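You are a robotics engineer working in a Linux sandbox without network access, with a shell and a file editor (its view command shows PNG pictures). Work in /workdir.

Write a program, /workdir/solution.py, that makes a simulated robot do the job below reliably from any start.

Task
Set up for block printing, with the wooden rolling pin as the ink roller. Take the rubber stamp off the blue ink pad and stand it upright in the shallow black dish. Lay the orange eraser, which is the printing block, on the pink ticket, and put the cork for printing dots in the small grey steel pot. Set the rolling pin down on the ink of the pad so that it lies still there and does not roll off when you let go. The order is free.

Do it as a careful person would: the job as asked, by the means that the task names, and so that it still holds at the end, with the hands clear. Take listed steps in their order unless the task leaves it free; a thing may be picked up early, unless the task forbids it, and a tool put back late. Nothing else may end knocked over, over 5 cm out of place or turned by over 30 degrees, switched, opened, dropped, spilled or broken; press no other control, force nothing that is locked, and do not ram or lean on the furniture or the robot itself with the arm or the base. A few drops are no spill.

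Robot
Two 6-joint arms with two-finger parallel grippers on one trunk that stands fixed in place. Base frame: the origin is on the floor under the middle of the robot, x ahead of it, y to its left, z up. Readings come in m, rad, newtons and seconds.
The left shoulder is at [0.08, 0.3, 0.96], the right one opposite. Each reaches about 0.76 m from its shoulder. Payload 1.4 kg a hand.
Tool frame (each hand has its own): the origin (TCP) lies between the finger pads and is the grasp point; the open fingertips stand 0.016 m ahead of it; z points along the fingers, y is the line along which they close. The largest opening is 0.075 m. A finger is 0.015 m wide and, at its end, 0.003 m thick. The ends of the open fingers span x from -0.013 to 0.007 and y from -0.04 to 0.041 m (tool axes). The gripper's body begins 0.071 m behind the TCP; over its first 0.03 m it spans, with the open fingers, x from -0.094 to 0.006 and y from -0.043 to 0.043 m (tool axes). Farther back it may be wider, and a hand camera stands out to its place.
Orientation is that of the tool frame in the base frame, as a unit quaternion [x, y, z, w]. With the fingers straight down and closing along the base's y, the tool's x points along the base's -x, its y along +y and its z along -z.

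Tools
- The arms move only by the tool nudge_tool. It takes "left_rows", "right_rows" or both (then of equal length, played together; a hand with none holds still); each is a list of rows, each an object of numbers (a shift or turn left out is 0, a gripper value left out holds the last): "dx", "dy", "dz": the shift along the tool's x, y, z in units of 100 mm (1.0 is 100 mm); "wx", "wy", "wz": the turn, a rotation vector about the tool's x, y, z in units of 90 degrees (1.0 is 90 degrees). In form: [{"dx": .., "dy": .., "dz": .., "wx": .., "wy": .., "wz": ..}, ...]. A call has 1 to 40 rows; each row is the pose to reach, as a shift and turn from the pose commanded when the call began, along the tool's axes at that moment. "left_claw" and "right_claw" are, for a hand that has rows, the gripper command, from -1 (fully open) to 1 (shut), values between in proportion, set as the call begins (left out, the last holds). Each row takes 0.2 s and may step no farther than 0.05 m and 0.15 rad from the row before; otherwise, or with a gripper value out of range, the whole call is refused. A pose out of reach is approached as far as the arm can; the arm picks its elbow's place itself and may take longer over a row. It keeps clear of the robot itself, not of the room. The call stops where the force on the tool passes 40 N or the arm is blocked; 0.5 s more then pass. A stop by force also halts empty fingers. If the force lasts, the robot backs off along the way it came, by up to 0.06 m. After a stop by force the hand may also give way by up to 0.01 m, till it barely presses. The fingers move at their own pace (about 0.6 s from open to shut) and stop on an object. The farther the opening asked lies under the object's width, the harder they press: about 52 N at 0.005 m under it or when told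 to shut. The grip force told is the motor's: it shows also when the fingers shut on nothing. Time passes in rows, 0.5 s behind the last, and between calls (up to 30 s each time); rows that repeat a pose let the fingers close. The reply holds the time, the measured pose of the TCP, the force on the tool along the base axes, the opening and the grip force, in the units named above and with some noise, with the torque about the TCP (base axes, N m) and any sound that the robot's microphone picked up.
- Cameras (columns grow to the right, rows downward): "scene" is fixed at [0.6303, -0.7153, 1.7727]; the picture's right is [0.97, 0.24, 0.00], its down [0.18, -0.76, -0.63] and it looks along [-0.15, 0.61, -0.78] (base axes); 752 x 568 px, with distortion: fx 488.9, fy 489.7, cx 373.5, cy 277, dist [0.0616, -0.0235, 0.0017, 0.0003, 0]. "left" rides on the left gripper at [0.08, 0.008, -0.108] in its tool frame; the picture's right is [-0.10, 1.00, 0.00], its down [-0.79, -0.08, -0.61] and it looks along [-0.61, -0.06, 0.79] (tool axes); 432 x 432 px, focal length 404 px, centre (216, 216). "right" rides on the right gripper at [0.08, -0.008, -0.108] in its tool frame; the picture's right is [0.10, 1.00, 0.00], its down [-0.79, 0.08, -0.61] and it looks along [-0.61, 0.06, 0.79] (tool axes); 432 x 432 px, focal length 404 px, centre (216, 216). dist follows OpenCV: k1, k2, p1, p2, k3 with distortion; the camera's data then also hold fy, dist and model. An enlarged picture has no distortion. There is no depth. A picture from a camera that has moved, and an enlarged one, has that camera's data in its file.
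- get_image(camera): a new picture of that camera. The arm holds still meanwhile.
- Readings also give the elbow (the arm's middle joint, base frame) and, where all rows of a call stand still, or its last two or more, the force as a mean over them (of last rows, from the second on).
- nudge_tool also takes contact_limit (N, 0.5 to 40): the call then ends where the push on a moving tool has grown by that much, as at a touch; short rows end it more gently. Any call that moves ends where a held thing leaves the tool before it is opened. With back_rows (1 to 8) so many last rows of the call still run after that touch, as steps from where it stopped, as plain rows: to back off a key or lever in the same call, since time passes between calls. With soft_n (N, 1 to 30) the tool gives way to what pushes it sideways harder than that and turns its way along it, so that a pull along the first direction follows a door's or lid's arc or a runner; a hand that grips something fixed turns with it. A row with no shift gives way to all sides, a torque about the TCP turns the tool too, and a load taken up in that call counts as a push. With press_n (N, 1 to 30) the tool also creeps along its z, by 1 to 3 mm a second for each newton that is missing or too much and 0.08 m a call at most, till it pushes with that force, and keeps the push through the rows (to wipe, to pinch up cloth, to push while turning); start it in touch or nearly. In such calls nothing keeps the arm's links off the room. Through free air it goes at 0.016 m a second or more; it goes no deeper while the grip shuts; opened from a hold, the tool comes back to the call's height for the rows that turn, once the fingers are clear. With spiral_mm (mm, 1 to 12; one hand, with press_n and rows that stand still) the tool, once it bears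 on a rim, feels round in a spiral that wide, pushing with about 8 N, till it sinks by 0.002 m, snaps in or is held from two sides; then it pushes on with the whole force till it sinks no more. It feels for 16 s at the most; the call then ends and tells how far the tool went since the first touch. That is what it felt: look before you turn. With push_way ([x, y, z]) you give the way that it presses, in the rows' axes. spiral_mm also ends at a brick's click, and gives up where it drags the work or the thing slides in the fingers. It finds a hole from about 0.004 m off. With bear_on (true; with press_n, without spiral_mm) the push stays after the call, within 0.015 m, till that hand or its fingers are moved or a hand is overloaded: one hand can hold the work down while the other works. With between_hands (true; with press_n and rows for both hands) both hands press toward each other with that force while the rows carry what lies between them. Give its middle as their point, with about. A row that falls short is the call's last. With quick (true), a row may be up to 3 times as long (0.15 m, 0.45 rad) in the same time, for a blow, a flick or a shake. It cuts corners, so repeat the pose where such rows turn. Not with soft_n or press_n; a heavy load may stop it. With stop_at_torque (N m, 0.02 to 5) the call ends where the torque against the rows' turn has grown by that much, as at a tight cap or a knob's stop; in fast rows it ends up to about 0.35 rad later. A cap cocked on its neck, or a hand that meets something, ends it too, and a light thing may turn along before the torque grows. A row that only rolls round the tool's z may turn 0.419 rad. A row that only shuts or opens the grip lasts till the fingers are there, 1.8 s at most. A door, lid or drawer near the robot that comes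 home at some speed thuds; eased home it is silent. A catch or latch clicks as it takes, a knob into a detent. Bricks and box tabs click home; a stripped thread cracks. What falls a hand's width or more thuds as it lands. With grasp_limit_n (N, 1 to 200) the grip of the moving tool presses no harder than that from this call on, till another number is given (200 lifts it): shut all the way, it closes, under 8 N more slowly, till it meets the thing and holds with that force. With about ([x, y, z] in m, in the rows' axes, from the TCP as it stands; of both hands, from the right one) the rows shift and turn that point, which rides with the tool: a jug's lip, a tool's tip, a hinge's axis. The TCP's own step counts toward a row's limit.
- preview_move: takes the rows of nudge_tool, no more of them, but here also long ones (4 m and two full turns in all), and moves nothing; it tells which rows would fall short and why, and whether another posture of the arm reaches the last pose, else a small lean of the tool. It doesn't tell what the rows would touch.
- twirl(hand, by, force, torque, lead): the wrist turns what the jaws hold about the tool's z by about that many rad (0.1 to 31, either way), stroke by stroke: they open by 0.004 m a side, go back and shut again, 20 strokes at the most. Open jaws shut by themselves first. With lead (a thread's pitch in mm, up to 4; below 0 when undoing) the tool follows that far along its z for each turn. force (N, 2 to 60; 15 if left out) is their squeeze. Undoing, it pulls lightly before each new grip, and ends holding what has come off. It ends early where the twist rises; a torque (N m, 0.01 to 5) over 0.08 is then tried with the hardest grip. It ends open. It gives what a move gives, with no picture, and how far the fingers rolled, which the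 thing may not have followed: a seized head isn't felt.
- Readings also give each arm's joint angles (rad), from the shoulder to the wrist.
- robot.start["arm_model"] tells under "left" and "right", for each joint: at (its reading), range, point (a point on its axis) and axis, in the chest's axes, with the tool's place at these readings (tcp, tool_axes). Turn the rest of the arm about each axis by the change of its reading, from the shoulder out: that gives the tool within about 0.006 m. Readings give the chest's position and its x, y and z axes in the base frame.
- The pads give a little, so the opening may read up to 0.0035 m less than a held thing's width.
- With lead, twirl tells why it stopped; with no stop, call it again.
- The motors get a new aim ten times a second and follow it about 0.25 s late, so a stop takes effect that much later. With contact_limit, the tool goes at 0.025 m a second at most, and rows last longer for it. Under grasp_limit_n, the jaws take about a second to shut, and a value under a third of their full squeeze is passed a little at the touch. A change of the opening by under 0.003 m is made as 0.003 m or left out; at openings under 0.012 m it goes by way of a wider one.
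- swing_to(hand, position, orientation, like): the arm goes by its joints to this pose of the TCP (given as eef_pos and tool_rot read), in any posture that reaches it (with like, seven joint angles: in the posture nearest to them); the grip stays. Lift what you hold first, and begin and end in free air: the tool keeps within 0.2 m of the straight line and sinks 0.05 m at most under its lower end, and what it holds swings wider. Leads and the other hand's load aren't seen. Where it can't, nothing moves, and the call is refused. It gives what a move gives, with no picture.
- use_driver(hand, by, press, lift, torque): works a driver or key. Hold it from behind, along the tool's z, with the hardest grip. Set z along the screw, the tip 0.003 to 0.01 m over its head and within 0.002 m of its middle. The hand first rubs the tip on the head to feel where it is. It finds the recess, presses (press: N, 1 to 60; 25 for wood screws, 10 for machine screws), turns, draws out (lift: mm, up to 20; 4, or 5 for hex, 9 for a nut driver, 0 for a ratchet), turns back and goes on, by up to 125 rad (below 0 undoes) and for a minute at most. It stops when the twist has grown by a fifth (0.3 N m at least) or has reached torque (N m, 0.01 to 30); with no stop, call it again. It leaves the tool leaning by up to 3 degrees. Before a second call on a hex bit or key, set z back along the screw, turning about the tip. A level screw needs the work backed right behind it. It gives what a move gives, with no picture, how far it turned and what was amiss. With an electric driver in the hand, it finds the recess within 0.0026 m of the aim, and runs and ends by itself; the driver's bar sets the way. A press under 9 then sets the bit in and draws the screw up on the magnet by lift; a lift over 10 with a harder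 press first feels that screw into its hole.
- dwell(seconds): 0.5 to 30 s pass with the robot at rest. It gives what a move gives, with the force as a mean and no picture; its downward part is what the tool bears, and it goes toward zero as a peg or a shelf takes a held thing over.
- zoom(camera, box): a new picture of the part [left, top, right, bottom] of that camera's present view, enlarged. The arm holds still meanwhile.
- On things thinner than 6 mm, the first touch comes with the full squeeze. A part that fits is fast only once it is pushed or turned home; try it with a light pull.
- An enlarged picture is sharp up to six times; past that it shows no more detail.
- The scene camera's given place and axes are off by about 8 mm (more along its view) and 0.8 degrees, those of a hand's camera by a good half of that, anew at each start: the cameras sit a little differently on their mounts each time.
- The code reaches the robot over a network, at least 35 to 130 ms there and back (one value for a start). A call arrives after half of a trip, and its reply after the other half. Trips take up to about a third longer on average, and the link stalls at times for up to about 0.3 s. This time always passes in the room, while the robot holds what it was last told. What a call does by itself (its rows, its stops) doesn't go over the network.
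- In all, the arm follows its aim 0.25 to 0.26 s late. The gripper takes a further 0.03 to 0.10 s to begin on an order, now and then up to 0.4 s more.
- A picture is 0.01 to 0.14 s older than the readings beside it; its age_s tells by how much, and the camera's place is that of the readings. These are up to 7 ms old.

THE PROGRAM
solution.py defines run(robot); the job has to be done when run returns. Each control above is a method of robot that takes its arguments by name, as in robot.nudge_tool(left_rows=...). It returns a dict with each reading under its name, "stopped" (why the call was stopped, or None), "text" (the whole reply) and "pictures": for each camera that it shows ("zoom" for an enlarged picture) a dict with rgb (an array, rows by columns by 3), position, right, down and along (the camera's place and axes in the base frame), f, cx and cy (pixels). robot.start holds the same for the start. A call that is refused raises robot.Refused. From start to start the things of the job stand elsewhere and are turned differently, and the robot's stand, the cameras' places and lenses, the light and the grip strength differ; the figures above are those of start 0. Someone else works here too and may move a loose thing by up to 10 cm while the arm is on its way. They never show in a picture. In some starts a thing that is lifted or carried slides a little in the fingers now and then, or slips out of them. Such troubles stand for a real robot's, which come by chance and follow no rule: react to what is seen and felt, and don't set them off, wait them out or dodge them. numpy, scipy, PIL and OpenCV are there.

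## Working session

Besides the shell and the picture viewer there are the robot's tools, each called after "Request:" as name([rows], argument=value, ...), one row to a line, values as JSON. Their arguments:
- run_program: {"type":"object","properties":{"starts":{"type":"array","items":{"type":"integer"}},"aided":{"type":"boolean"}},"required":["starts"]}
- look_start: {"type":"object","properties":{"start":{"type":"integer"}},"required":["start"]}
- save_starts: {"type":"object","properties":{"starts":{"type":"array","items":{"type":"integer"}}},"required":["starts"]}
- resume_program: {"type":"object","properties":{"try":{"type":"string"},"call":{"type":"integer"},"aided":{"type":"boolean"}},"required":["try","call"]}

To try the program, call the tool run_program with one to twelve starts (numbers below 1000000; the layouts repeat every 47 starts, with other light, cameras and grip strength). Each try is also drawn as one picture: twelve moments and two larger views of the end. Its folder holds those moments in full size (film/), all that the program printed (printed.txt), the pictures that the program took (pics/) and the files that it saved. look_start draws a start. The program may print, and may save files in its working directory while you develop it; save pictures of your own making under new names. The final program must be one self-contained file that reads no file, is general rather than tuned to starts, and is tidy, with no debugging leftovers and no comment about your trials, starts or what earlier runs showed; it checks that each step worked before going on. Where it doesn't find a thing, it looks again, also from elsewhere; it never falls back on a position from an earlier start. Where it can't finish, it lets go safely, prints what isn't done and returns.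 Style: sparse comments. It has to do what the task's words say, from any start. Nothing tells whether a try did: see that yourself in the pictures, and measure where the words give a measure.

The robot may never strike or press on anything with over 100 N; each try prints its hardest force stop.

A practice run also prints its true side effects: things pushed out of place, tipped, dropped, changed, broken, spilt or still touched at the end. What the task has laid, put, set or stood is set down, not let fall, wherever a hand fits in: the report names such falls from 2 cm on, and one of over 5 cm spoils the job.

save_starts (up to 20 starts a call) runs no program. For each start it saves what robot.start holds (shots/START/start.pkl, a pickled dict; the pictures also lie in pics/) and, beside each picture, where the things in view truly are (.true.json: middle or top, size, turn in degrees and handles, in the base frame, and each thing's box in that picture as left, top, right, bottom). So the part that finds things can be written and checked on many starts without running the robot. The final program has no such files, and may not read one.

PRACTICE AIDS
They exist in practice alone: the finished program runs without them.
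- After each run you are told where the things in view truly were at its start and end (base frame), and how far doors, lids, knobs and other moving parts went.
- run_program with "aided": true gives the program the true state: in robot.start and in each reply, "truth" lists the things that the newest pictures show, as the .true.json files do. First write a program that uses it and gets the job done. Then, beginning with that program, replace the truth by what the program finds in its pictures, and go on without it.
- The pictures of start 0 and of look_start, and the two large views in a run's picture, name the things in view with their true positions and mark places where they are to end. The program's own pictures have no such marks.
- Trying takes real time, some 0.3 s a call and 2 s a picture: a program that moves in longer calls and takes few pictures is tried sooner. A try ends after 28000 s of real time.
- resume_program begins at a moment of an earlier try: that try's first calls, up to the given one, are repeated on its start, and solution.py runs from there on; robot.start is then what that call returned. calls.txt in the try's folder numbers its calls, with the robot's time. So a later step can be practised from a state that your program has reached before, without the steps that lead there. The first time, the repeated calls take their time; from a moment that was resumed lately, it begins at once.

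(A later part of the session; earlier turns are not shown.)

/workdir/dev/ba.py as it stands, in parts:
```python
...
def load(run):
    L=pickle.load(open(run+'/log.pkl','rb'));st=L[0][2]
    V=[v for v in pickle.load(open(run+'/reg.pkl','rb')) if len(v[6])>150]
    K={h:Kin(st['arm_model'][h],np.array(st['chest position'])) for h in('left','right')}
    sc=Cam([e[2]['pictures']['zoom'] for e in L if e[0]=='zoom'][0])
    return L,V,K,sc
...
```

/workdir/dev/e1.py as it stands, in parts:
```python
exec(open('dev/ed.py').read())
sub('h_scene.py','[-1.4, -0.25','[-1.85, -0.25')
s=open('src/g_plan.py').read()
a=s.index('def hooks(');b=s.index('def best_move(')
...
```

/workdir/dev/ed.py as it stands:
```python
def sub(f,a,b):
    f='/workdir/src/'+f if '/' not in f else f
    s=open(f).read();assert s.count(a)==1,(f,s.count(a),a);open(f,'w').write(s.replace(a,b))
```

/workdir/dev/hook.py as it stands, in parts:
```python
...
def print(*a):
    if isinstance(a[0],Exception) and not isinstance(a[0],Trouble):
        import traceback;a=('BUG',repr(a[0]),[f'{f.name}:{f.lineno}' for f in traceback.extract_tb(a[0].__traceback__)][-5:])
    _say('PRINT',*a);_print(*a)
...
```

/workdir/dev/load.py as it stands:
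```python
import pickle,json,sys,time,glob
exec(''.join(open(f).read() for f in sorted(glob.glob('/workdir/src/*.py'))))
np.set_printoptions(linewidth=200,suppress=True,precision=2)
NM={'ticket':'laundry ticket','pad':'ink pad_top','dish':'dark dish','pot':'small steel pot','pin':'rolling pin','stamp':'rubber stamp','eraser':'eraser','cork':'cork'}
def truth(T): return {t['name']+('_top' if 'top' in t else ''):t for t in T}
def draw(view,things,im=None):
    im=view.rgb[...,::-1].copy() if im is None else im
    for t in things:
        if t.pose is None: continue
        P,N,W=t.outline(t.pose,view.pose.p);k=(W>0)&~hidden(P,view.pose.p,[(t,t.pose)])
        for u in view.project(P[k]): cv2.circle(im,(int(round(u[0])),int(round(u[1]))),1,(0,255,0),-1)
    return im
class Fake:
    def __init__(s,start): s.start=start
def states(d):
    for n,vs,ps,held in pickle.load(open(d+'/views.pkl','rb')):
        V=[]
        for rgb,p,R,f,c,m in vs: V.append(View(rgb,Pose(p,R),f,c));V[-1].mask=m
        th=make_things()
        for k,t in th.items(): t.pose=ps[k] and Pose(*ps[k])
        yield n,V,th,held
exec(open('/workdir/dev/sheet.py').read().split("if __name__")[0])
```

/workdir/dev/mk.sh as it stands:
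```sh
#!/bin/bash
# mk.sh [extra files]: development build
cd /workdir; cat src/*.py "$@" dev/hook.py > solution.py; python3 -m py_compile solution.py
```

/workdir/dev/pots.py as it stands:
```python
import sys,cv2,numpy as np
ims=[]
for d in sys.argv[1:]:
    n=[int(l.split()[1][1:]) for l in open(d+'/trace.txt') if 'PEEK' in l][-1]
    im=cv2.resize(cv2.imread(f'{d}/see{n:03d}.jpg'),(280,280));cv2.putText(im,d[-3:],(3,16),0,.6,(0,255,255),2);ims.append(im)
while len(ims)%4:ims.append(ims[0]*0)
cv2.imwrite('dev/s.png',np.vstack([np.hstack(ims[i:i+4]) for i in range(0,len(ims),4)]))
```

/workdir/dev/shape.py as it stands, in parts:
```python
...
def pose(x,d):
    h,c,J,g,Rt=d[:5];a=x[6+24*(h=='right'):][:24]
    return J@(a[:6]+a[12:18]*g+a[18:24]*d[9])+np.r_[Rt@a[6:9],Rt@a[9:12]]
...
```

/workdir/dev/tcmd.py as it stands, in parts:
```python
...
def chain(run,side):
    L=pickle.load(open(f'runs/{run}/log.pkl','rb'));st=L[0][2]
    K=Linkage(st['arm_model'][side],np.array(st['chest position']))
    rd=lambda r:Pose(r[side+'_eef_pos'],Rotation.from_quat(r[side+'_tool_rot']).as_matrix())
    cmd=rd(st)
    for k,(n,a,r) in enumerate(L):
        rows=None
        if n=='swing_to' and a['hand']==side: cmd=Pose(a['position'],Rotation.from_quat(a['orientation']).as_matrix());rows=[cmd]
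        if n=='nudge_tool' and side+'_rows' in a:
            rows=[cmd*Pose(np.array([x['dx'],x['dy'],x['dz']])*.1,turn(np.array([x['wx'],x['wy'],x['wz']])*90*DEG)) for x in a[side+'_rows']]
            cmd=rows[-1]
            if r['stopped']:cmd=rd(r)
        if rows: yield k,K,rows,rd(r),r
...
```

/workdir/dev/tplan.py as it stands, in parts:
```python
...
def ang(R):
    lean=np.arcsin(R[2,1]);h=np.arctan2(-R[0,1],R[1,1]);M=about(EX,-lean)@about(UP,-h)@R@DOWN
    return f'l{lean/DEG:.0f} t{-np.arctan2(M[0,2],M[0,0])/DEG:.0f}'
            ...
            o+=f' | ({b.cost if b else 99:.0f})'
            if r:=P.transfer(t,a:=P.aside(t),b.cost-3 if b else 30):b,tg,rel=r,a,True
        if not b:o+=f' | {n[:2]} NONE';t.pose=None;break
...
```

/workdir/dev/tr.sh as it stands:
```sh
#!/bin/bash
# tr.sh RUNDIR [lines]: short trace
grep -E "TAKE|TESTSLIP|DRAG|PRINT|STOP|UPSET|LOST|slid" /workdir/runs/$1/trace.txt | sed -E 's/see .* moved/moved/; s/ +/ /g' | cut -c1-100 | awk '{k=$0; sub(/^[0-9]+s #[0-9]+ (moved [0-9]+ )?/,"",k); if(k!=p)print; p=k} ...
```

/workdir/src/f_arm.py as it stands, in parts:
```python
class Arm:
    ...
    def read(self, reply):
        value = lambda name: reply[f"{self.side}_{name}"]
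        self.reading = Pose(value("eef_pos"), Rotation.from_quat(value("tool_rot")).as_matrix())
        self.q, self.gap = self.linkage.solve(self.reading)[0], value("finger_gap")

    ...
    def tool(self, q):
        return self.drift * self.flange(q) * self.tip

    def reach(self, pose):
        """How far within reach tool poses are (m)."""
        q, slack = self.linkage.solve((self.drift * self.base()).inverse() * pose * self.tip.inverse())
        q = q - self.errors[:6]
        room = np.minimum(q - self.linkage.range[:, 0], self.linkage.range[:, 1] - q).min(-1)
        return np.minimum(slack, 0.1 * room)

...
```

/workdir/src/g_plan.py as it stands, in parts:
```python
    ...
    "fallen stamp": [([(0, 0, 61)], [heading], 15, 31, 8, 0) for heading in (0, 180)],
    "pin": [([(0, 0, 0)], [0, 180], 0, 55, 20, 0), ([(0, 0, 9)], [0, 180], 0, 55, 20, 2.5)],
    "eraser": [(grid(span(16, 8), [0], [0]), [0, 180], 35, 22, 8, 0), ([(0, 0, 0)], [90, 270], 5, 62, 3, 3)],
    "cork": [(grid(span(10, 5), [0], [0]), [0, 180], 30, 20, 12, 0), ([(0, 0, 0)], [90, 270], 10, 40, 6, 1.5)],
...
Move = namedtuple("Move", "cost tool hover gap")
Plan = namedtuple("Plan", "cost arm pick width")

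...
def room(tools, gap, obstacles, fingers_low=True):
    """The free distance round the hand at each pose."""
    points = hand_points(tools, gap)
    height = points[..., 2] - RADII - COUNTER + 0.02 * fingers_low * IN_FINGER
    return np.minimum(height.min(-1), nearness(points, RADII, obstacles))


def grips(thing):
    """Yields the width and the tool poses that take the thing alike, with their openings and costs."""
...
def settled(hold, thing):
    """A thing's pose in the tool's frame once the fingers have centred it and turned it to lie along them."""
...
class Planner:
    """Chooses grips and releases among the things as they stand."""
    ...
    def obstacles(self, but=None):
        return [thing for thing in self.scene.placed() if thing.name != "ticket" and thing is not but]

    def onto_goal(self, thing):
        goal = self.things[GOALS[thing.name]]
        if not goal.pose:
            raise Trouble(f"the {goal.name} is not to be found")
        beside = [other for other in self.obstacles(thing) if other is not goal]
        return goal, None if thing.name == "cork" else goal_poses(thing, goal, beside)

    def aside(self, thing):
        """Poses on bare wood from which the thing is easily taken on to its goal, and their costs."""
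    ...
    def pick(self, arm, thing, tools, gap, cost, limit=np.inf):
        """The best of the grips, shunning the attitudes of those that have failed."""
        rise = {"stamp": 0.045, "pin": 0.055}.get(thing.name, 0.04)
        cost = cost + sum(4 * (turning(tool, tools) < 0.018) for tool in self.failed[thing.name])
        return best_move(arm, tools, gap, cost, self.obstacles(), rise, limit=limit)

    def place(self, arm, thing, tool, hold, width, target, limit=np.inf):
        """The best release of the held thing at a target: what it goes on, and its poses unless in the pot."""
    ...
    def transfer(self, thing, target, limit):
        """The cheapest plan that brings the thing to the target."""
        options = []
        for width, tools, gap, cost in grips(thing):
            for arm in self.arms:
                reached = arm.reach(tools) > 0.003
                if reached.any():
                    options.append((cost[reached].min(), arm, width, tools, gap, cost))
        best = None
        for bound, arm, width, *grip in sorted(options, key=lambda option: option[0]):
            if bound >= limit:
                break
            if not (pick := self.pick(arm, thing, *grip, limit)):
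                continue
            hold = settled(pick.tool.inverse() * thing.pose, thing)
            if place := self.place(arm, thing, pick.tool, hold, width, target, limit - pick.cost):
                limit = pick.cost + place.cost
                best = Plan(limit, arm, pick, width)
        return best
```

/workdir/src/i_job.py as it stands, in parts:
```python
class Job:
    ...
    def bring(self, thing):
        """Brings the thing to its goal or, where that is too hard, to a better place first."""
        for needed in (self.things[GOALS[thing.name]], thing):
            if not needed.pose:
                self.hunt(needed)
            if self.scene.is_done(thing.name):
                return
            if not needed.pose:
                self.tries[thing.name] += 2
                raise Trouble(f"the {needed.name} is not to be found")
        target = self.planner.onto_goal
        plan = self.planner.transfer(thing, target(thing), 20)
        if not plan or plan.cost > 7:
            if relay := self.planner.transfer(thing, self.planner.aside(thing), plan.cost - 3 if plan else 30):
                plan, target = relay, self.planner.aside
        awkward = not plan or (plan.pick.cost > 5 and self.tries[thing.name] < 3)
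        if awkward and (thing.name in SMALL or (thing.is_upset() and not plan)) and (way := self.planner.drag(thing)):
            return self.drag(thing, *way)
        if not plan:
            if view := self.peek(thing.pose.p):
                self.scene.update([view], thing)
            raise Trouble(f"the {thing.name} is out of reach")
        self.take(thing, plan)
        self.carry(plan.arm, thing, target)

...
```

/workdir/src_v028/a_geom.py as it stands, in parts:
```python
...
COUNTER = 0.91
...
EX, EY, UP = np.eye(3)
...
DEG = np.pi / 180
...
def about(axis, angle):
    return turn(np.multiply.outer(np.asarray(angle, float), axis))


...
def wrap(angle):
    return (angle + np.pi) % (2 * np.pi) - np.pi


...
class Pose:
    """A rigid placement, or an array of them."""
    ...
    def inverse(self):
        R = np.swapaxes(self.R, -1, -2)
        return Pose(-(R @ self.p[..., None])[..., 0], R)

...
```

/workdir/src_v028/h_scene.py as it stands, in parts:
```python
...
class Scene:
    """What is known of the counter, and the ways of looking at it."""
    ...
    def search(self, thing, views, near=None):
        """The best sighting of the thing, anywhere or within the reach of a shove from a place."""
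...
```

```bash
cd /workdir; cat > dev/t10.py <<'E'
exec(open('dev/tplan.py').read().split("if __name__")[0])
st=pickle.load(open('runs/030_start492/log.pkl','rb'))[0][2]
S=Scene(Fake(st))
for k,V,th,held in states('runs/030_start492'):
    if k==264:
        for n,t in th.items():S.things[n].pose=t.pose
P=Planner(S);pin=S.things['pin'];pad=S.things['pad'];dish=S.things['dish']
def show(tag):
    b=P.transfer(pin,P.onto_goal(pin),200)
    if b:
        hold=settled(b.pick.tool.inverse()*pin.pose,pin);pl=P.place(b.arm,pin,b.pick.tool,hold,b.width,P.onto_goal(pin))
        print(tag,b.arm.side,f'{b.pick.cost:.1f}+{pl.cost:.1f}',ang(b.pick.tool.R),ang(pl.tool.R),'yaw rel',round(wrap(2*((pl.tool*hold).yaw-pad.pose.yaw))/2/DEG))
    else:print(tag,None)
show('as is')
goal,(poses,cost)=P.onto_goal(pin);print(np.sort(cost)[[0,500,2000,-1]],np.unique(np.round(wrap(2*(poses.yaw-pad.pose.yaw))/2/DEG)))
dish.pose=S.things['stamp'].pose=None
show('no dish')
for x in (.56,.58,.6,.62,.64,.66):
    pad.pose=Pose([x,-.1,COUNTER],about(UP,-90*DEG));show(f'x{x}')
E
python3 dev/t10.py
```

```text
as is right 3.0+5.1 l-33 t-20 l-23 t-20 yaw rel 20
[0.4  1.78 3.64 6.89] [-65. -60. -55. -50.   5.  10.  15.  20.  25.  30.  35.  40.  45.  50.  55.  60.]
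no dish right 3.0+5.1 l-33 t-20 l-23 t-20 yaw rel 20
x0.56 right 1.4+1.1 l-20 t30 l-10 t30 yaw rel -10
x0.58 right 2.4+1.0 l-27 t35 l-12 t35 yaw rel -10
x0.6 right 2.4+1.8 l-27 t35 l-17 t35 yaw rel -10
x0.62 right 3.4+2.4 l-33 t35 l-23 t35 yaw rel -5
x0.64 right 3.4+3.8 l-33 t35 l-23 t35 yaw rel -15
x0.66 right 4.8+3.7 l-40 t40 l-30 t40 yaw rel -5
```

```bash
cd /workdir; cat > dev/t11.py <<'E'
exec(open('dev/tplan.py').read().split("if __name__")[0])
for run in sys.argv[1:]:
    st=pickle.load(open(f'runs/{run}/log.pkl','rb'))[0][2]
    S=Scene(Fake(st));n0=int([l for l in open(f'runs/{run}/trace.txt') if 'TAKE pin' in l][0].split()[1][1:])
    for k,V,th,held in states('runs/'+run):
        if k==n0:
            for n,t in th.items():S.things[n].pose=t.pose
    P=Planner(S);pin=S.things['pin'];tg=P.onto_goal(pin);print(run,pin.pose.p,S.things['pad'].pose.p)
    res={}
    for width,tools,gap,cost in grips(pin):
        for arm in S.arms:
            if not (arm.reach(tools)>.003).any():continue
            pk=P.pick(arm,pin,tools,gap,cost,8)
            if not pk:continue
            hold=settled(pk.tool.inverse()*pin.pose,pin);pl=P.place(arm,pin,pk.tool,hold,width,tg,12)
            if not pl:continue
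            key=ang(pk.tool.R).split()[0].replace('-0','0')
            if key not in res or res[key][0]>pk.cost+pl.cost:res[key]=(pk.cost+pl.cost,f'{arm.side} {pk.cost:.1f}+{pl.cost:.1f} {ang(pk.tool.R)} > {ang(pl.tool.R)} slack {arm.reach(pk.tool)*1e3:.0f} room {room(pk.tool[None] if 0 else Pose(pk.tool.p[None],pk.tool.R[None]),.075,P.obstacles())[0]*1e3:.0f}')
    for k,v in sorted(res.items(),key=lambda x:x[1][0])[:6]:print('  ',v[1])
E
python3 dev/t11.py 030_start492 029_start490 029_start487
```

```text
030_start492 [ 0.47 -0.12  0.94] [ 0.57 -0.1   0.91]
   right 1.4+1.5 l-20 t30 > l-10 t30 slack 86 room 10
   right 2.2+1.0 l-27 t30 > l-12 t30 slack 86 room 10
   right 0.4+3.1 l0 t30 > l-10 t30 slack 42 room 10
   right 0.9+2.8 l-13 t30 > l-8 t30 slack 77 room 10
   right 0.6+3.1 l-7 t30 > l-7 t30 slack 60 room 10
   right 3.2+1.2 l-33 t30 > l-13 t30 slack 84 room 10
029_start490 [ 0.43 -0.08  0.94] [ 0.55 -0.09  0.91]
   right 1.4+0.8 l-20 t30 > l-10 t30 slack 104 room 10
   right 0.4+1.9 l0 t30 > l-5 t30 slack 63 room 10
   right 0.6+1.9 l-7 t30 > l-7 t30 slack 77 room 10
   right 0.6+2.0 l7 t30 > l-3 t30 slack 48 room 10
   right 2.2+0.5 l-27 t30 > l-12 t30 slack 107 room 10
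   right 0.9+2.0 l-13 t30 > l-3 t30 slack 91 room 10
029_start487 [0.47 0.01 0.94] [0.56 0.   0.91]
   right 2.4+1.8 l-27 t35 > l-17 t35 slack 107 room 10
   left 2.4+2.2 l27 t35 > l17 t35 slack 102 room 10
   right 3.4+1.2 l-33 t35 > l-18 t35 slack 104 room 10
   left 3.4+1.3 l33 t35 > l18 t35 slack 100 room 10
   right 3.2+1.5 l-7 t35 > l-17 t35 slack 54 room 9
   right 3.1+1.8 l0 t35 > l-15 t35 slack 32 room 10
```

```bash
cd /workdir; python3 - <<'E'
exec(open('dev/ed.py').read())
sub('src/g_plan.py','''    "pin": [([(0, 0, 0)], [0, 180], 0, 55, 20, 0), ([(0, 0, 9)], [0, 180], 0, 55, 20, 2.5)],
''','''    "pin": [([(0, 0, height)], [0, 180], 0, 55, 20, cost) for height, cost in ((0, 0), (4.5, 0.4), (9, 2.5))],
''')
sub('src/g_plan.py','"cost arm pick width")','"cost arm pick width end")')
sub('src/g_plan.py','''                best = Plan(limit, arm, pick, width)
        return best
''','''                best = Plan(limit, arm, pick, width, place.tool * hold)
        return best

    def relay(self, thing, direct):
        """A plan to set the thing aside first, if both legs are clearly easier than the direct plan."""
        plan = self.transfer(thing, self.aside(thing), direct.cost - 3 if direct else 30)
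        if not (plan and direct):
            return plan
        start = thing.pose
        thing.pose = Pose([*plan.end.p[:2], COUNTER], about(UP, plan.end.yaw)) * thing.rests[0]
        onward = self.transfer(thing, self.onto_goal(thing), direct.cost - 2)
        thing.pose = start
        return onward and plan
''')
sub('src/i_job.py','''        if not plan or plan.cost > 7:
            if relay := self.planner.transfer(thing, self.planner.aside(thing), plan.cost - 3 if plan else 30):
                plan, target = relay, self.planner.aside
''','''        if (not plan or plan.cost > 7) and (relay := self.planner.relay(thing, plan)):
            plan, target = relay, self.planner.aside
''')
sub('dev/tplan.py',"if r:=P.transfer(t,a:=P.aside(t),b.cost-3 if b else 30):b,tg,rel=r,a,True","if r:=P.relay(t,b):b,tg,rel=r,P.aside(t),True")
E
(time python3 dev/tplan.py stamp,cork,eraser,pin $(seq 0 46) > /tmp/after.txt) 2>&1 | grep real;  sed -E 's/ w[0-9]+//g; s/ t-?[0-9]+//g; s/\| //g' /tmp/after.txt | cut -c1-190
```

```text
real	5m23.407s
 0 st r 1.0+0.0 l0>l0 co l 0.6+0.8 l-4>l0 (11) er r 7.8+3.3 l13>l-12 pi r 0.0+0.1 l0>l5
 1 st r 1.0+0.1 l0>l0 co l 1.7+0.6 l8>l6 8s er l 3.2+0.3 l-5>l-0 pi r 0.0+0.1 l0>l5
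 2 st r 1.0+0.0 l0>l0 co l 0.5+1.0 l0>l0 5s er l 1.6+0.0 l-3>l-0 pi l 0.8+0.2 l0>l-5
 3 st r 0.8+0.0 l0>l0 co l 6.0+0.7 l-24>l0 13s er l 1.0+0.2 l0>l-0 pi r 0.1+0.1 l0>l5
 4 st r 1.2+0.0 l0>l0 co l 0.6+0.9 l4>l6 9s (14) er l 13.8+0.1 l-16>l-0 pi r 0.0+0.1 l0>l5
 5 st r 0.4+-0.0 l-5>l-5 (7) co l 6.5+0.6 l20>l12 7s er l 1.0+0.2 l0>l-0 pi r 0.3+0.9 l0>l0
 6 st r 0.3+-0.0 l0>l0 co l 0.6+1.0 l-4>l-6 er l 1.3+0.0 l0>l0 pi r 0.3+3.2 l0>l0
 7 st r 0.8+0.0 l0>l0 co l 5.8+0.7 l-24>l-6 7s er l 1.2+0.2 l5>l0 pi r 0.2+0.1 l0>l5
 8 st r 0.3+-0.0 l0>l0 co l 0.7+1.0 l-4>l-6 6s er l 1.2+0.0 l0>l-0 pi r 0.3+2.1 l0>l0
 9 st r 1.2+0.1 l0>l0 co l 0.6+0.8 l-4>l0 er l 2.5+0.0 l0>l0 pi r 0.0+0.1 l0>l5
10 st r 0.7+0.0 l0>l0 co l 1.2+0.9 l-12>l0 er l 4.4+0.2 l8>l0 pi l 1.0+0.4 l-7>l8
11 st r 0.8+0.1 l0>l0 co l 0.6+1.0 l4>l0 (9) er l 9.1+0.1 l16>l0 pi r 0.6+0.2 l-7>l-2
12 st r 1.2+0.0 l0>l0 co l 0.5+1.4 l-4>l0 er l 1.2+0.0 l3>l0 pi r 0.6+0.2 l-7>l-2
13 st r 1.2+0.0 l0>l0 co l 1.0+0.8 l0>l0 (17) er r 11.9+4.9 l-16>l-7 pi r 0.6+0.8 l0>l10
14 st r 0.3+0.0 l5>l5 co l 0.6+0.7 l0>l0 6s er l 1.2+0.0 l0>l-0 pi r 0.2+3.3 l0>l0
15 st r 0.3+0.0 l0>l0 (8) co l 7.0+0.6 l20>l6 er l 3.7+0.1 l5>l0 pi r 0.2+1.6 l0>l0
16 st r 1.0+0.0 l0>l0 co l 4.4+0.8 l-16>l0 6s er l 3.2+0.1 l-11>l-0 pi r 0.2+0.1 l0>l5
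17 st r 1.2+0.0 l0>l0 co l 0.5+1.1 l-4>l0 er l 5.7+0.1 l11>l1 pi l 2.4+2.5 l27>l17 6s
18 st r 1.2+0.0 l0>l0 co l 3.3+0.7 l-12>l0 7s er l 0.8+0.0 l0>l0 pi r 0.6+0.2 l-7>l-2
19 st r 0.6+0.0 l0>l0 co l 0.6+1.0 l-4>l0 er l 2.4+0.1 l-3>l-0 pi r 0.1+0.1 l0>l5
20 st r 0.8+0.0 l0>l0 co l 1.0+0.6 l4>l6 er l 1.4+0.0 l-3>l-0 pi r 0.8+0.7 l0>l-10
21 st r 0.6+-0.0 l0>l0 co l 2.4+1.0 l12>l6 er l 0.6+0.0 l0>l-0 pi r 1.3+0.6 l-7>l-7
22 st r 0.6+0.0 l0>l0 co l 0.8+0.8 l4>l-6 er l 1.4+0.0 l0>l0 pi r 0.8+1.5 l0>l-10
23 st r 1.0+0.0 l0>l0 co l 1.0+0.8 l4>l6 6s er l 4.7+0.6 l0>l-0 pi r 1.0+0.4 l-7>l-7
24 st r 0.8+0.0 l0>l0 co l 0.4+1.0 l0>l0 er l 0.8+0.0 l0>l-0 pi r 0.5+1.3 l0>l5
25 st r 1.5+0.0 l0>l0 co l 0.3+0.8 l-4>l0 er l 1.1+0.0 l0>l-0 pi r 1.0+0.4 l7>l-8
26 st r 1.0+0.1 l0>l0 co l 6.2+0.8 l20>l0 10s (99) er NONE pi r 0.7+1.3 l7>l12
27 st r 0.4+-0.0 l0>l0 co l 0.6+0.9 l8>l0 er l 1.1+0.0 l0>l-0 pi r 0.6+1.1 l-7>l-2
28 st r 0.4+-0.0 l0>l0 co l 2.0+0.8 l-12>l-6 6s er l 3.1+0.0 l0>l0 pi r 0.4+0.4 l0>l0
29 st r 1.2+0.0 l0>l0 co l 0.9+2.3 l-4>l0 14s (7) er l 7.1+0.1 l11>l1 pi r 0.1+0.2 l0>l5
30 st r 1.0+0.0 l0>l0 co l 2.4+0.7 l-12>l0 7s er l 5.0+0.0 l0>l-0 pi r 0.0+0.1 l0>l5
31 st r 0.6+0.0 l0>l0 co l 2.1+1.4 l-8>l-6 5s (8) er r 1.2+1.1 l0>l0 er l 1.0+0.1 l0>l-0 pi r 0.0+0.2 l0>l5
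32 st r 1.2+0.0 l0>l0 co l 0.4+1.0 l4>l0 (8) er l 7.2+0.4 l2>l0 pi l 0.2+0.8 l-7>l-7
33 st r 0.8+0.0 l0>l0 co l 2.3+0.5 l-8>l0 er l 6.2+0.0 l0>l0 pi r 0.0+0.1 l0>l5
34 st r 0.5+-0.0 l0>l0 co l 0.5+1.2 l-4>l0 er l 1.0+0.0 l0>l0 pi r 0.8+0.5 l0>l-5
35 st r 0.8+-0.0 l0>l0 co l 0.9+0.7 l0>l6 (99) er r 4.7+1.9 l-11>l-0 er l 1.1+1.5 l0>l6 pi r 0.0+0.2 l0>l5
36 st r 1.0+0.1 l0>l0 co l 0.8+2.0 l4>l6 er l 4.4+0.0 l0>l-0 pi r 1.0+0.4 l7>l-8
37 st r 1.2+0.0 l0>l0 co l 3.1+1.4 l-12>l-12 7s er l 2.2+0.0 l3>l0 pi r 0.2+0.1 l0>l5
38 st r 0.6+0.0 l5>l5 co l 0.3+0.8 l4>l0 er l 3.9+0.0 l8>l0 pi r 0.6+0.2 l-7>l-2
39 st r 0.7+-0.0 l-5>l-5 co l 0.6+1.0 l0>l0 er l 4.6+0.0 l0>l-0 pi r 0.3+0.7 l0>l5
40 st r 0.6+0.0 l0>l0 co l 0.7+0.8 l4>l0 er l 0.8+0.0 l0>l0 pi r 0.6+0.2 l-7>l-2
41 st r 0.8+0.0 l0>l0 co l 0.9+0.9 l4>l0 er r 0.8+4.3 l0>l6 pi r 0.0+0.1 l0>l5
42 st r 0.4+0.0 l0>l0 co l 2.9+1.9 l-12>l12 15s (9) er r 5.9+3.5 l5>l12 pi r 0.1+1.5 l0>l0
43 st r 1.0+0.1 l0>l0 co l 0.8+0.8 l0>l0 er l 1.6+0.0 l3>l0 pi r 0.6+0.3 l-7>l-2
44 st r 1.0+0.0 l0>l0 co l 1.4+0.7 l-8>l0 (8) er l 7.6+0.0 l11>l1 pi r 0.2+0.2 l0>l5
45 st r 0.3+0.1 l0>l0 co l 1.0+0.6 l4>l0 (99) er NONE pi r 0.2+2.0 l0>l0
46 st r 1.2+0.1 l0>l0 co l 0.1+1.3 l-4>l0 er l 2.9+0.0 l-5>l-0 pi l 1.2+1.4 l0>l10
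```

```bash
cd /workdir; dev/mk.sh; python3 dev/pots.py runs/030_start492 runs/030_start493 runs/030_start498
```

```text
(no output)
```

View /workdir/dev/s.png

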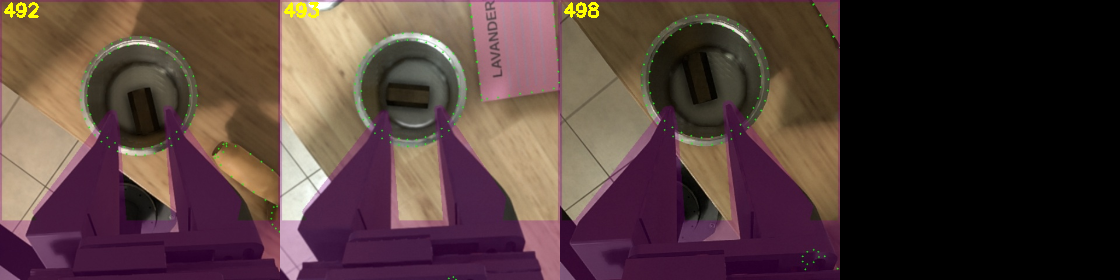

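Request:
run_program(starts=[492,503,504,505,506,507,508,509])

```text
start 492: the program ran to its end; ended at 438 s after 233 calls; force stops 0; side effects: none; picture: runs/031_start492/film.png
truly, at the start (base frame, m): rubber stamp middle [0.561, -0.09, 0.963], turned -90.0 degrees; dark dish middle [0.614, -0.289, 0.926], turned -104.0 degrees; eraser middle [0.663, 0.085, 0.916], turned -40.0 degrees; laundry ticket middle [0.598, 0.292, 0.911], turned 111.0 degrees; cork middle [0.542, 0.149, 0.921], turned -54.0 degrees; small steel pot middle [0.449, 0.185, 0.943], turned 142.0 degrees; rolling pin middle [0.459, -0.105, 0.938], turned -89.0 degrees; ink pad top [0.561, -0.09, 0.924], turned -90.0 degrees; ink pad middle [0.597, -0.09, 0.918], turned -90.0 degrees
truly, at the end (base frame, m): rubber stamp middle [0.613, -0.289, 0.953], turned -118.0 degrees; dark dish middle [0.616, -0.289, 0.926], turned -103.0 degrees; eraser middle [0.604, 0.296, 0.918], turned -29.0 degrees; laundry ticket middle [0.601, 0.292, 0.911], turned 111.0 degrees; cork middle [0.442, 0.18, 0.924], turned -63.0 degrees; small steel pot middle [0.449, 0.185, 0.943], turned 142.0 degrees; rolling pin middle [0.563, -0.091, 0.954], turned -106.0 degrees
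truly, parts that move: cupboard door turns from 0 (shut) to 94 (open) degrees: 0 at the start, 0 to 0 on the way, 0 at the end
real 445 cpu 59 sim 437.7 calls 233

start 503: the program ran to its end; ended at 513 s after 269 calls; force stops 0; side effects: none; picture: runs/031_start503/film.png
truly, at the start (base frame, m): rubber stamp middle [0.514, -0.16, 0.963], turned -90.0 degrees; dark dish middle [0.627, -0.402, 0.926], turned 84.0 degrees; eraser middle [0.659, 0.041, 0.916], turned 77.0 degrees; laundry ticket middle [0.631, 0.169, 0.911], turned -5.0 degrees; cork middle [0.63, -0.023, 0.921], turned 84.0 degrees; small steel pot middle [0.48, 0.261, 0.943], turned -20.0 degrees; rolling pin middle [0.425, -0.16, 0.938], turned -90.0 degrees; ink pad top [0.514, -0.16, 0.924], turned -90.0 degrees; ink pad middle [0.55, -0.16, 0.918], turned -90.0 degrees; cupboard door middle [0.427, -0.145, 0.51], turned to 0.0 degrees (shut 0.0, open 94.0)
truly, at the end (base frame, m): rubber stamp middle [0.627, -0.405, 0.953], turned -71.0 degrees; dark dish middle [0.627, -0.402, 0.926], turned 84.0 degrees; eraser middle [0.638, 0.161, 0.918], turned 120.0 degrees; laundry ticket middle [0.63, 0.169, 0.911], turned -5.0 degrees; cork middle [0.47, 0.258, 0.924], turned 94.0 degrees; small steel pot middle [0.48, 0.261, 0.943], turned -20.0 degrees; rolling pin middle [0.515, -0.164, 0.954], turned -90.0 degrees
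truly, parts that move: cupboard door turns from 0 (shut) to 94 (open) degrees: 0 at the start, 0 to 0 on the way, 0 at the end
real 496 cpu 69 sim 512.1 calls 269

start 504: the program ran to its end; ended at 517 s after 256 calls; force stops 0; side effects: none; picture: runs/031_start504/film.png
truly, at the start (base frame, m): rubber stamp middle [0.514, -0.03, 0.963], turned -90.0 degrees; dark dish middle [0.57, -0.245, 0.926], turned -1.0 degrees; eraser middle [0.655, 0.137, 0.916], turned -36.0 degrees; laundry ticket middle [0.577, 0.273, 0.911], turned 95.0 degrees; cork middle [0.548, 0.105, 0.921], turned -59.0 degrees; small steel pot middle [0.425, 0.333, 0.943], turned 164.0 degrees; rolling pin middle [0.425, -0.03, 0.938], turned -90.0 degrees; ink pad top [0.514, -0.03, 0.924], turned -90.0 degrees; ink pad middle [0.55, -0.03, 0.918], turned -90.0 degrees
truly, at the end (base frame, m): rubber stamp middle [0.571, -0.247, 0.953], turned -90.0 degrees; dark dish middle [0.57, -0.245, 0.926], turned -1.0 degrees; eraser middle [0.575, 0.275, 0.918], turned -60.0 degrees; laundry ticket middle [0.577, 0.273, 0.911], turned 95.0 degrees; cork middle [0.414, 0.334, 0.924], turned -61.0 degrees; small steel pot middle [0.425, 0.333, 0.943], turned 164.0 degrees; rolling pin middle [0.508, -0.038, 0.954], turned -100.0 degrees; ink pad top [0.514, -0.03, 0.924], turned -90.0 degrees
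real 482 cpu 60 sim 516.2 calls 256

start 505: the program ran to its end; ended at 526 s after 285 calls; force stops 0; side effects: none; picture: runs/031_start505/film.png
truly, at the start (base frame, m): rubber stamp middle [0.514, -0.249, 0.963], turned -90.0 degrees; dark dish middle [0.615, -0.408, 0.926], turned -79.0 degrees; eraser middle [0.699, -0.162, 0.916], turned 40.0 degrees; laundry ticket middle [0.681, 0.099, 0.911], turned 88.0 degrees; cork middle [0.548, -0.08, 0.921], turned 45.0 degrees; small steel pot middle [0.479, 0.159, 0.943], turned -9.0 degrees; rolling pin middle [0.425, -0.249, 0.938], turned -90.0 degrees; ink pad top [0.514, -0.249, 0.924], turned -90.0 degrees; ink pad middle [0.55, -0.249, 0.918], turned -90.0 degrees
truly, at the end (base frame, m): rubber stamp middle [0.619, -0.409, 0.953], turned -90.0 degrees; dark dish middle [0.615, -0.408, 0.926], turned -79.0 degrees; eraser middle [0.689, 0.116, 0.918], turned -31.0 degrees; laundry ticket middle [0.681, 0.099, 0.911], turned 88.0 degrees; small steel pot middle [0.479, 0.159, 0.943], turned -9.0 degrees; rolling pin middle [0.52, -0.25, 0.954], turned -94.0 degrees; ink pad top [0.514, -0.248, 0.924], turned -90.0 degrees
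truly, parts that move: cupboard door turns from 0 (shut) to 94 (open) degrees: 0 at the start, 0 to 0 on the way, 0 at the end
real 516 cpu 70 sim 525.5 calls 285

start 506: the program ran to its end; ended at 778 s after 362 calls; force stops 0; side effects: none; picture: runs/031_start506/film.png
truly, at the start (base frame, m): rubber stamp middle [0.514, -0.015, 0.963], turned -90.0 degrees; dark dish middle [0.649, -0.192, 0.926], turned 58.0 degrees; eraser middle [0.654, 0.149, 0.916], turned 68.0 degrees; laundry ticket middle [0.521, 0.386, 0.911], turned 8.0 degrees; cork middle [0.571, 0.092, 0.921], turned 83.0 degrees; small steel pot middle [0.574, 0.26, 0.943], turned -71.0 degrees; rolling pin middle [0.425, -0.015, 0.938], turned -90.0 degrees; ink pad top [0.514, -0.015, 0.924], turned -90.0 degrees; ink pad middle [0.55, -0.015, 0.918], turned -90.0 degrees
truly, at the end (base frame, m): rubber stamp middle [0.637, -0.194, 0.953], turned -87.0 degrees; dark dish middle [0.649, -0.192, 0.926], turned 58.0 degrees; eraser middle [0.529, 0.385, 0.918], turned 58.0 degrees; laundry ticket middle [0.522, 0.384, 0.911], turned 8.0 degrees; cork middle [0.584, 0.265, 0.924], turned 13.0 degrees; small steel pot middle [0.574, 0.26, 0.943], turned -71.0 degrees; rolling pin middle [0.514, -0.014, 0.954], turned -91.0 degrees; ink pad top [0.514, -0.015, 0.924], turned -90.0 degrees
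truly, parts that move: cupboard door turns from 0 (shut) to 94 (open) degrees: 0 at the start, 0 to 0 on the way, 0 at the end
something is not where it was
something is not where it was
real 698 cpu 91 sim 777.3 calls 362

start 507: the program ran to its end; ended at 502 s after 265 calls; force stops 0; side effects: none; picture: runs/031_start507/film.png
truly, at the start (base frame, m): rubber stamp middle [0.514, -0.118, 0.963], turned -90.0 degrees; dark dish middle [0.67, -0.3, 0.926], turned -69.0 degrees; eraser middle [0.64, 0.027, 0.916], turned 142.0 degrees; laundry ticket middle [0.645, 0.195, 0.911], turned -115.0 degrees; cork middle [0.556, 0.01, 0.921], turned -59.0 degrees; small steel pot middle [0.521, 0.158, 0.943], turned -72.0 degrees; rolling pin middle [0.425, -0.118, 0.938], turned -90.0 degrees; ink pad top [0.514, -0.118, 0.924], turned -90.0 degrees; ink pad middle [0.55, -0.118, 0.918], turned -90.0 degrees; cupboard door middle [0.427, -0.145, 0.51], turned to 0.0 degrees (shut 0.0, open 94.0)
truly, at the end (base frame, m): rubber stamp middle [0.679, -0.3, 0.953], turned -72.0 degrees; dark dish middle [0.673, -0.3, 0.926], turned -69.0 degrees; eraser middle [0.65, 0.192, 0.918], turned 150.0 degrees; laundry ticket middle [0.647, 0.195, 0.911], turned -115.0 degrees; cork middle [0.512, 0.152, 0.924], turned 39.0 degrees; small steel pot middle [0.521, 0.158, 0.943], turned -72.0 degrees; rolling pin middle [0.517, -0.121, 0.954], turned -89.0 degrees
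truly, parts that move: cupboard door turns from 0 (shut) to 94 (open) degrees: 0 at the start, 0 to 0 on the way, 0 at the end
real 485 cpu 67 sim 501.3 calls 265

start 508: the program ran to its end; ended at 432 s after 236 calls; force stops 0; side effects: none; picture: runs/031_start508/film.png
truly, at the start (base frame, m): rubber stamp middle [0.514, -0.087, 0.963], turned -90.0 degrees; dark dish middle [0.592, -0.31, 0.926], turned 132.0 degrees; eraser middle [0.669, 0.06, 0.916], turned -66.0 degrees; laundry ticket middle [0.612, 0.183, 0.911], turned 76.0 degrees; cork middle [0.47, 0.169, 0.921], turned 177.0 degrees; small steel pot middle [0.435, 0.262, 0.943], turned 15.0 degrees; rolling pin middle [0.402, -0.089, 0.938], turned -92.0 degrees; ink pad top [0.514, -0.087, 0.924], turned -90.0 degrees; ink pad middle [0.55, -0.087, 0.918], turned -90.0 degrees
truly, at the end (base frame, m): rubber stamp middle [0.596, -0.309, 0.953], turned -100.0 degrees; dark dish middle [0.596, -0.31, 0.926], turned 132.0 degrees; eraser middle [0.619, 0.183, 0.918], turned -46.0 degrees; laundry ticket middle [0.613, 0.182, 0.911], turned 76.0 degrees; small steel pot middle [0.435, 0.262, 0.943], turned 15.0 degrees; rolling pin middle [0.522, -0.082, 0.954], turned -95.0 degrees
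truly, parts that move: cupboard door turns from 0 (shut) to 94 (open) degrees: 0 at the start, 0 to 0 on the way, 0 at the end
real 438 cpu 60 sim 432.1 calls 236

start 509: the program ran to its end; ended at 445 s after 232 calls; force stops 0; side effects: none; picture: runs/031_start509/film.png
truly, at the start (base frame, m): rubber stamp middle [0.514, -0.055, 0.963], turned -90.0 degrees; dark dish middle [0.609, -0.3, 0.926], turned 173.0 degrees; eraser middle [0.629, 0.047, 0.916], turned 86.0 degrees; laundry ticket middle [0.678, 0.239, 0.911], turned 69.0 degrees; cork middle [0.485, 0.093, 0.921], turned -135.0 degrees; small steel pot middle [0.475, 0.335, 0.943], turned -20.0 degrees; rolling pin middle [0.407, -0.097, 0.938], turned -88.0 degrees; ink pad top [0.514, -0.055, 0.924], turned -90.0 degrees; ink pad middle [0.55, -0.055, 0.918], turned -90.0 degrees
truly, at the end (base frame, m): rubber stamp middle [0.614, -0.298, 0.953], turned -91.0 degrees; dark dish middle [0.609, -0.3, 0.926], turned 173.0 degrees; eraser middle [0.692, 0.236, 0.918], turned 149.0 degrees; laundry ticket middle [0.678, 0.239, 0.911], turned 69.0 degrees; cork middle [0.465, 0.341, 0.924], turned -119.0 degrees; small steel pot middle [0.475, 0.335, 0.943], turned -20.0 degrees; rolling pin middle [0.515, -0.059, 0.954], turned -85.0 degrees
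truly, parts that move: cupboard door turns from 0 (shut) to 94 (open) degrees: 0 at the start, 0 to 0 on the way, 0 at the end
real 441 cpu 60 sim 444.2 calls 232
```

```bash
cd /workdir; python3 - <<'E'
import glob,re
import numpy as np
R={}
for d in sorted(glob.glob('runs/02[6-9]*')+glob.glob('runs/03*')):
    cur=None
    for l in open(d+'/trace.txt'):
        v=lambda:np.array(re.search(r'\[(.*?)\]',l)[1].split(),float)
        if 'TAKE' in l: cur=l.split()[3];put=False;sl=np.zeros(6)
        elif 'DRAG' in l: cur=None
        elif 'gripped gap' in l: hold=v()
        elif 'PUT' in l: put=True
        elif 'slid' in l: sl+=v()
        elif cur and put and 'pressed at' in l: R.setdefault(cur,[]).append((v()[2],d[5:8]+'_'+d[14:],hold[2],sl[2]));put=False
for n,r in R.items():
    z=np.array([x[0] for x in r]);print(n,len(z),np.percentile(z,[0,10,50,90,100]),[x for x in r if abs(x[0]-np.median(z))>2.5]);print('  hold z',np.percentile([x[2] for x in r],[0,10,50,90,100]))
E
dev/tr.sh 031_start506
```

```text
stamp 42 [-1.05e+01 -1.90e+00 -1.05e+00 -1.00e-02  9.00e-01] [(np.float64(-10.5), '031_506', np.float64(45.2), np.float64(-1.6))]
  hold z [36.2  41.11 49.   56.69 59.1 ]
eraser 44 [-4.2  -0.31  0.8   2.67  9.6 ] [(np.float64(-2.1), '029_484', np.float64(17.8), np.float64(4.8)), (np.float64(9.6), '029_486', np.float64(15.3), np.float64(-7.6)), (np.float64(3.6), '029_487', np.float64(13.0), np.float64(0.0)), (np.float64(-4.2), '030_500', np.float64(11.2), np.float64(10.2)), (np.float64(-2.3), '031_505', np.float64(19.1), np.float64(0.0))]
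  hold z [ 5.3  10.56 13.3  21.12 25.3 ]
pin 48 [-8.7  -0.53  0.8   2.73  7.6 ] [(np.float64(-8.7), '026_402', np.float64(1.7), np.float64(16.5)), (np.float64(7.4), '028_478', np.float64(0.4), np.float64(0.0)), (np.float64(7.6), '031_505', np.float64(0.7), np.float64(0.0))]
  hold z [0.4  0.67 1.7  4.16 7.4 ]
21s #12 moved 0 LOST ['pad', 'pin', 'stamp']
222s #81 TAKE stamp right 1.0/1.0 h31 l0 t45 [519. -17.8 969.2] gap 55
234s #87 moved 0 LOST ['pad', 'pin']
238s #90 PRINT something is not where it was
250s #97 moved 0 LOST ['pad', 'pin']
250s #97 TAKE stamp right 1.0/1.0 h6 l0 t45 [529.4 -6.3 969.2] gap 55
265s #103 moved 0 LOST ['pad', 'pin']
296s #125 slid [-11.5 0. -1.6 -0. -9. -0. ]
324s #143 moved 0 LOST ['pad', 'pin']
324s #143 TAKE cork left 0.7/2.6 h-7 l4 t35 [568.4 90.9 928.3] gap 39
344s #149 moved 0 LOST ['pad', 'pin']
366s #165 slid [-1. 0. 11.5 0. 18.1 0. ]
372s #168 moved 7 LOST ['pad', 'pin']
393s #180 moved 1 LOST ['pad', 'pin', 'cork']
406s #188 moved 0 LOST ['pad', 'pin']
406s #188 TAKE eraser left 4.4/4.4 h-19 l0 t42 [651.2 153.2 926.2] gap 75
422s #194 moved 0 LOST ['pad', 'pin']
655s #293 TAKE pin right 0.8/1.5 h90 l0 t30 [429. 18. 940.] gap 75
675s #302 PRINT something is not where it was
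689s #309 TAKE pin right 1.2/1.5 h90 l0 t35 [429.7 -21.1 939.7] gap 75
```

```bash
cd /workdir; sed -i 's/(4.5, 0.4)/(4.5, 0.8)/' src/g_plan.py; grep -E "see|PEEK|calibrated" runs/031_start506/trace.txt | head -24 | cut -c1-200; ls runs/031_start506/*.jpg | head -5
```

```text
21s #12   see tic 0.87/1.0>0.87 pad 0.41/0.8>0.43 dis 0.68/1.0>0.68 pot 0.80/1.0>0.80 pin 0.29/0.8>0.46 sta 0.80/0.1>0.85 era 0.74/1.0>0.77 cor 0.60/1.0>0.60 moved 0  LOST ['pad', 'pin', 'stamp']
131s #48 calibrated tips [array([-1.7, -0.7, -1.9]), array([ 0. ,  1.2, -2.4])]
131s #52   see tic 0.96/1.0>0.96 pad 0.43/0.8>0.44 dis 0.73/1.0>0.73 pot 0.72/1.0>0.72 pin 0.37/0.5>0.39 sta 0.45/0.1>0.48 era 0.73/1.0>0.76 cor 0.58/0.9>0.58 moved 0  LOST ['pad', 'pin', 'stamp']
149s #57 PEEK [660.   0. 910.] True
176s #66 PEEK [ 660. -150.  910.] True
203s #75 PEEK [660. 150. 910.] True
207s #77 PEEK [480.   0. 910.] True
234s #87   see sta 0.32/0.5>0.66 tic 0.93/0.1 dis 0.78/0.6 pot 0.71/0.7 era 0.75/1.8 cor 0.56/0.9 moved 0  LOST ['pad', 'pin']
238s #90   see tic 0.95/0.1 pot 0.72/0.8 sta 0.55/0.3>0.57 era 0.79/1.0 cor 0.54/1.9 moved 25  LOST ['pad', 'pin']
250s #97   see tic 0.96/1.0>0.96 pad 0.43/0.8>0.41 dis 0.74/1.0>0.74 pot 0.71/1.0>0.73 pin 0.39/0.5>0.35 sta 0.28/0.1>0.79 era 0.76/1.0>0.76 cor 0.59/0.8>0.60 moved 0  LOST ['pad', 'pin']
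265s #103   see tic 0.96/0.2 dis 0.90/0.3 pot 0.71/0.8 sta 0.38/0.1 era 0.78/1.2 cor 0.56/0.9 moved 0  LOST ['pad', 'pin']
269s #106   see tic 0.95/0.2 dis 0.72/0.3 pot 0.67/1.0 sta 0.41/0.3>0.52 era 0.76/1.9 cor 0.52/1.7 moved 2  LOST ['pad', 'pin']
277s #113   see tic 0.94/0.2 dis 0.66/0.2 pot 0.66/1.0 sta 0.57/0.7 era 0.77/1.0 cor 0.53/1.7 moved 0  LOST ['pad', 'pin']
290s #120   see sta 0.49/1.4>0.53 dis 0.62/1.3>0.63 pot 0.67/0.1 era 0.82/0.6 cor 0.57/0.9 moved 0  LOST ['pad', 'pin']
296s #125   see sta 0.45/1.4>0.58 dis 0.66/1.3 pot 0.68/0.1 era 0.82/0.6 cor 0.60/0.9 moved 0  LOST ['pad', 'pin']
324s #143   see tic 0.96/1.0>0.96 pad 0.41/0.8>0.42 dis 0.61/0.9>0.62 pot 0.71/1.0>0.73 pin 0.36/0.5>0.38 sta 0.25/0.9>0.76 era 0.77/1.0>0.77 cor 0.60/0.8>0.61 moved 0  LOST ['pad', 'pin']
344s #149   see tic 0.93/0.8 dis 0.85/0.2 pot 0.74/1.0 era 0.77/1.7 cor 0.58/0.4 moved 0  LOST ['pad', 'pin']
348s #152   see tic 0.93/0.8 dis 0.76/0.3 pot 0.74/1.0 sta 0.89/0.1 era 0.72/2.0 cor 0.55/1.1>0.58 moved 1  LOST ['pad', 'pin']
353s #157   see tic 0.94/0.8 dis 0.71/0.3 pot 0.73/1.0 sta 0.86/0.3 era 0.72/1.8 cor 0.50/1.0 moved 0  LOST ['pad', 'pin']
366s #165   see cor 0.31/0.4>0.54 tic 0.95/1.0 dis 0.78/0.2 pot 0.64/1.3>0.63 sta 0.57/0.1 era 0.79/0.8 moved 1  LOST ['pad', 'pin']
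372s #168   see cor 0.28/0.9>0.37 tic 0.95/1.0 dis 0.89/0.2 pot 0.68/1.3>0.69 era 0.49/0.6>0.49 moved 7  LOST ['pad', 'pin']
376s #172   see cor 0.25/0.8>0.42 tic 0.95/1.0 dis 0.75/0.2 pot 0.68/1.4 sta 0.51/0.1 era 0.76/0.5 moved 0  LOST ['pad', 'pin']
393s #180 PEEK [577.7 257.6 960. ] True
393s #180   see tic 0.97/0.2 pot 0.73/0.8>0.73 era 0.79/1.0 moved 1  LOST ['pad', 'pin', 'cork']
runs/031_start506/see012.jpg
runs/031_start506/see052.jpg
runs/031_start506/see087.jpg
runs/031_start506/see090.jpg
runs/031_start506/see097.jpg
```

View /workdir/runs/031_start506/see012.jpg

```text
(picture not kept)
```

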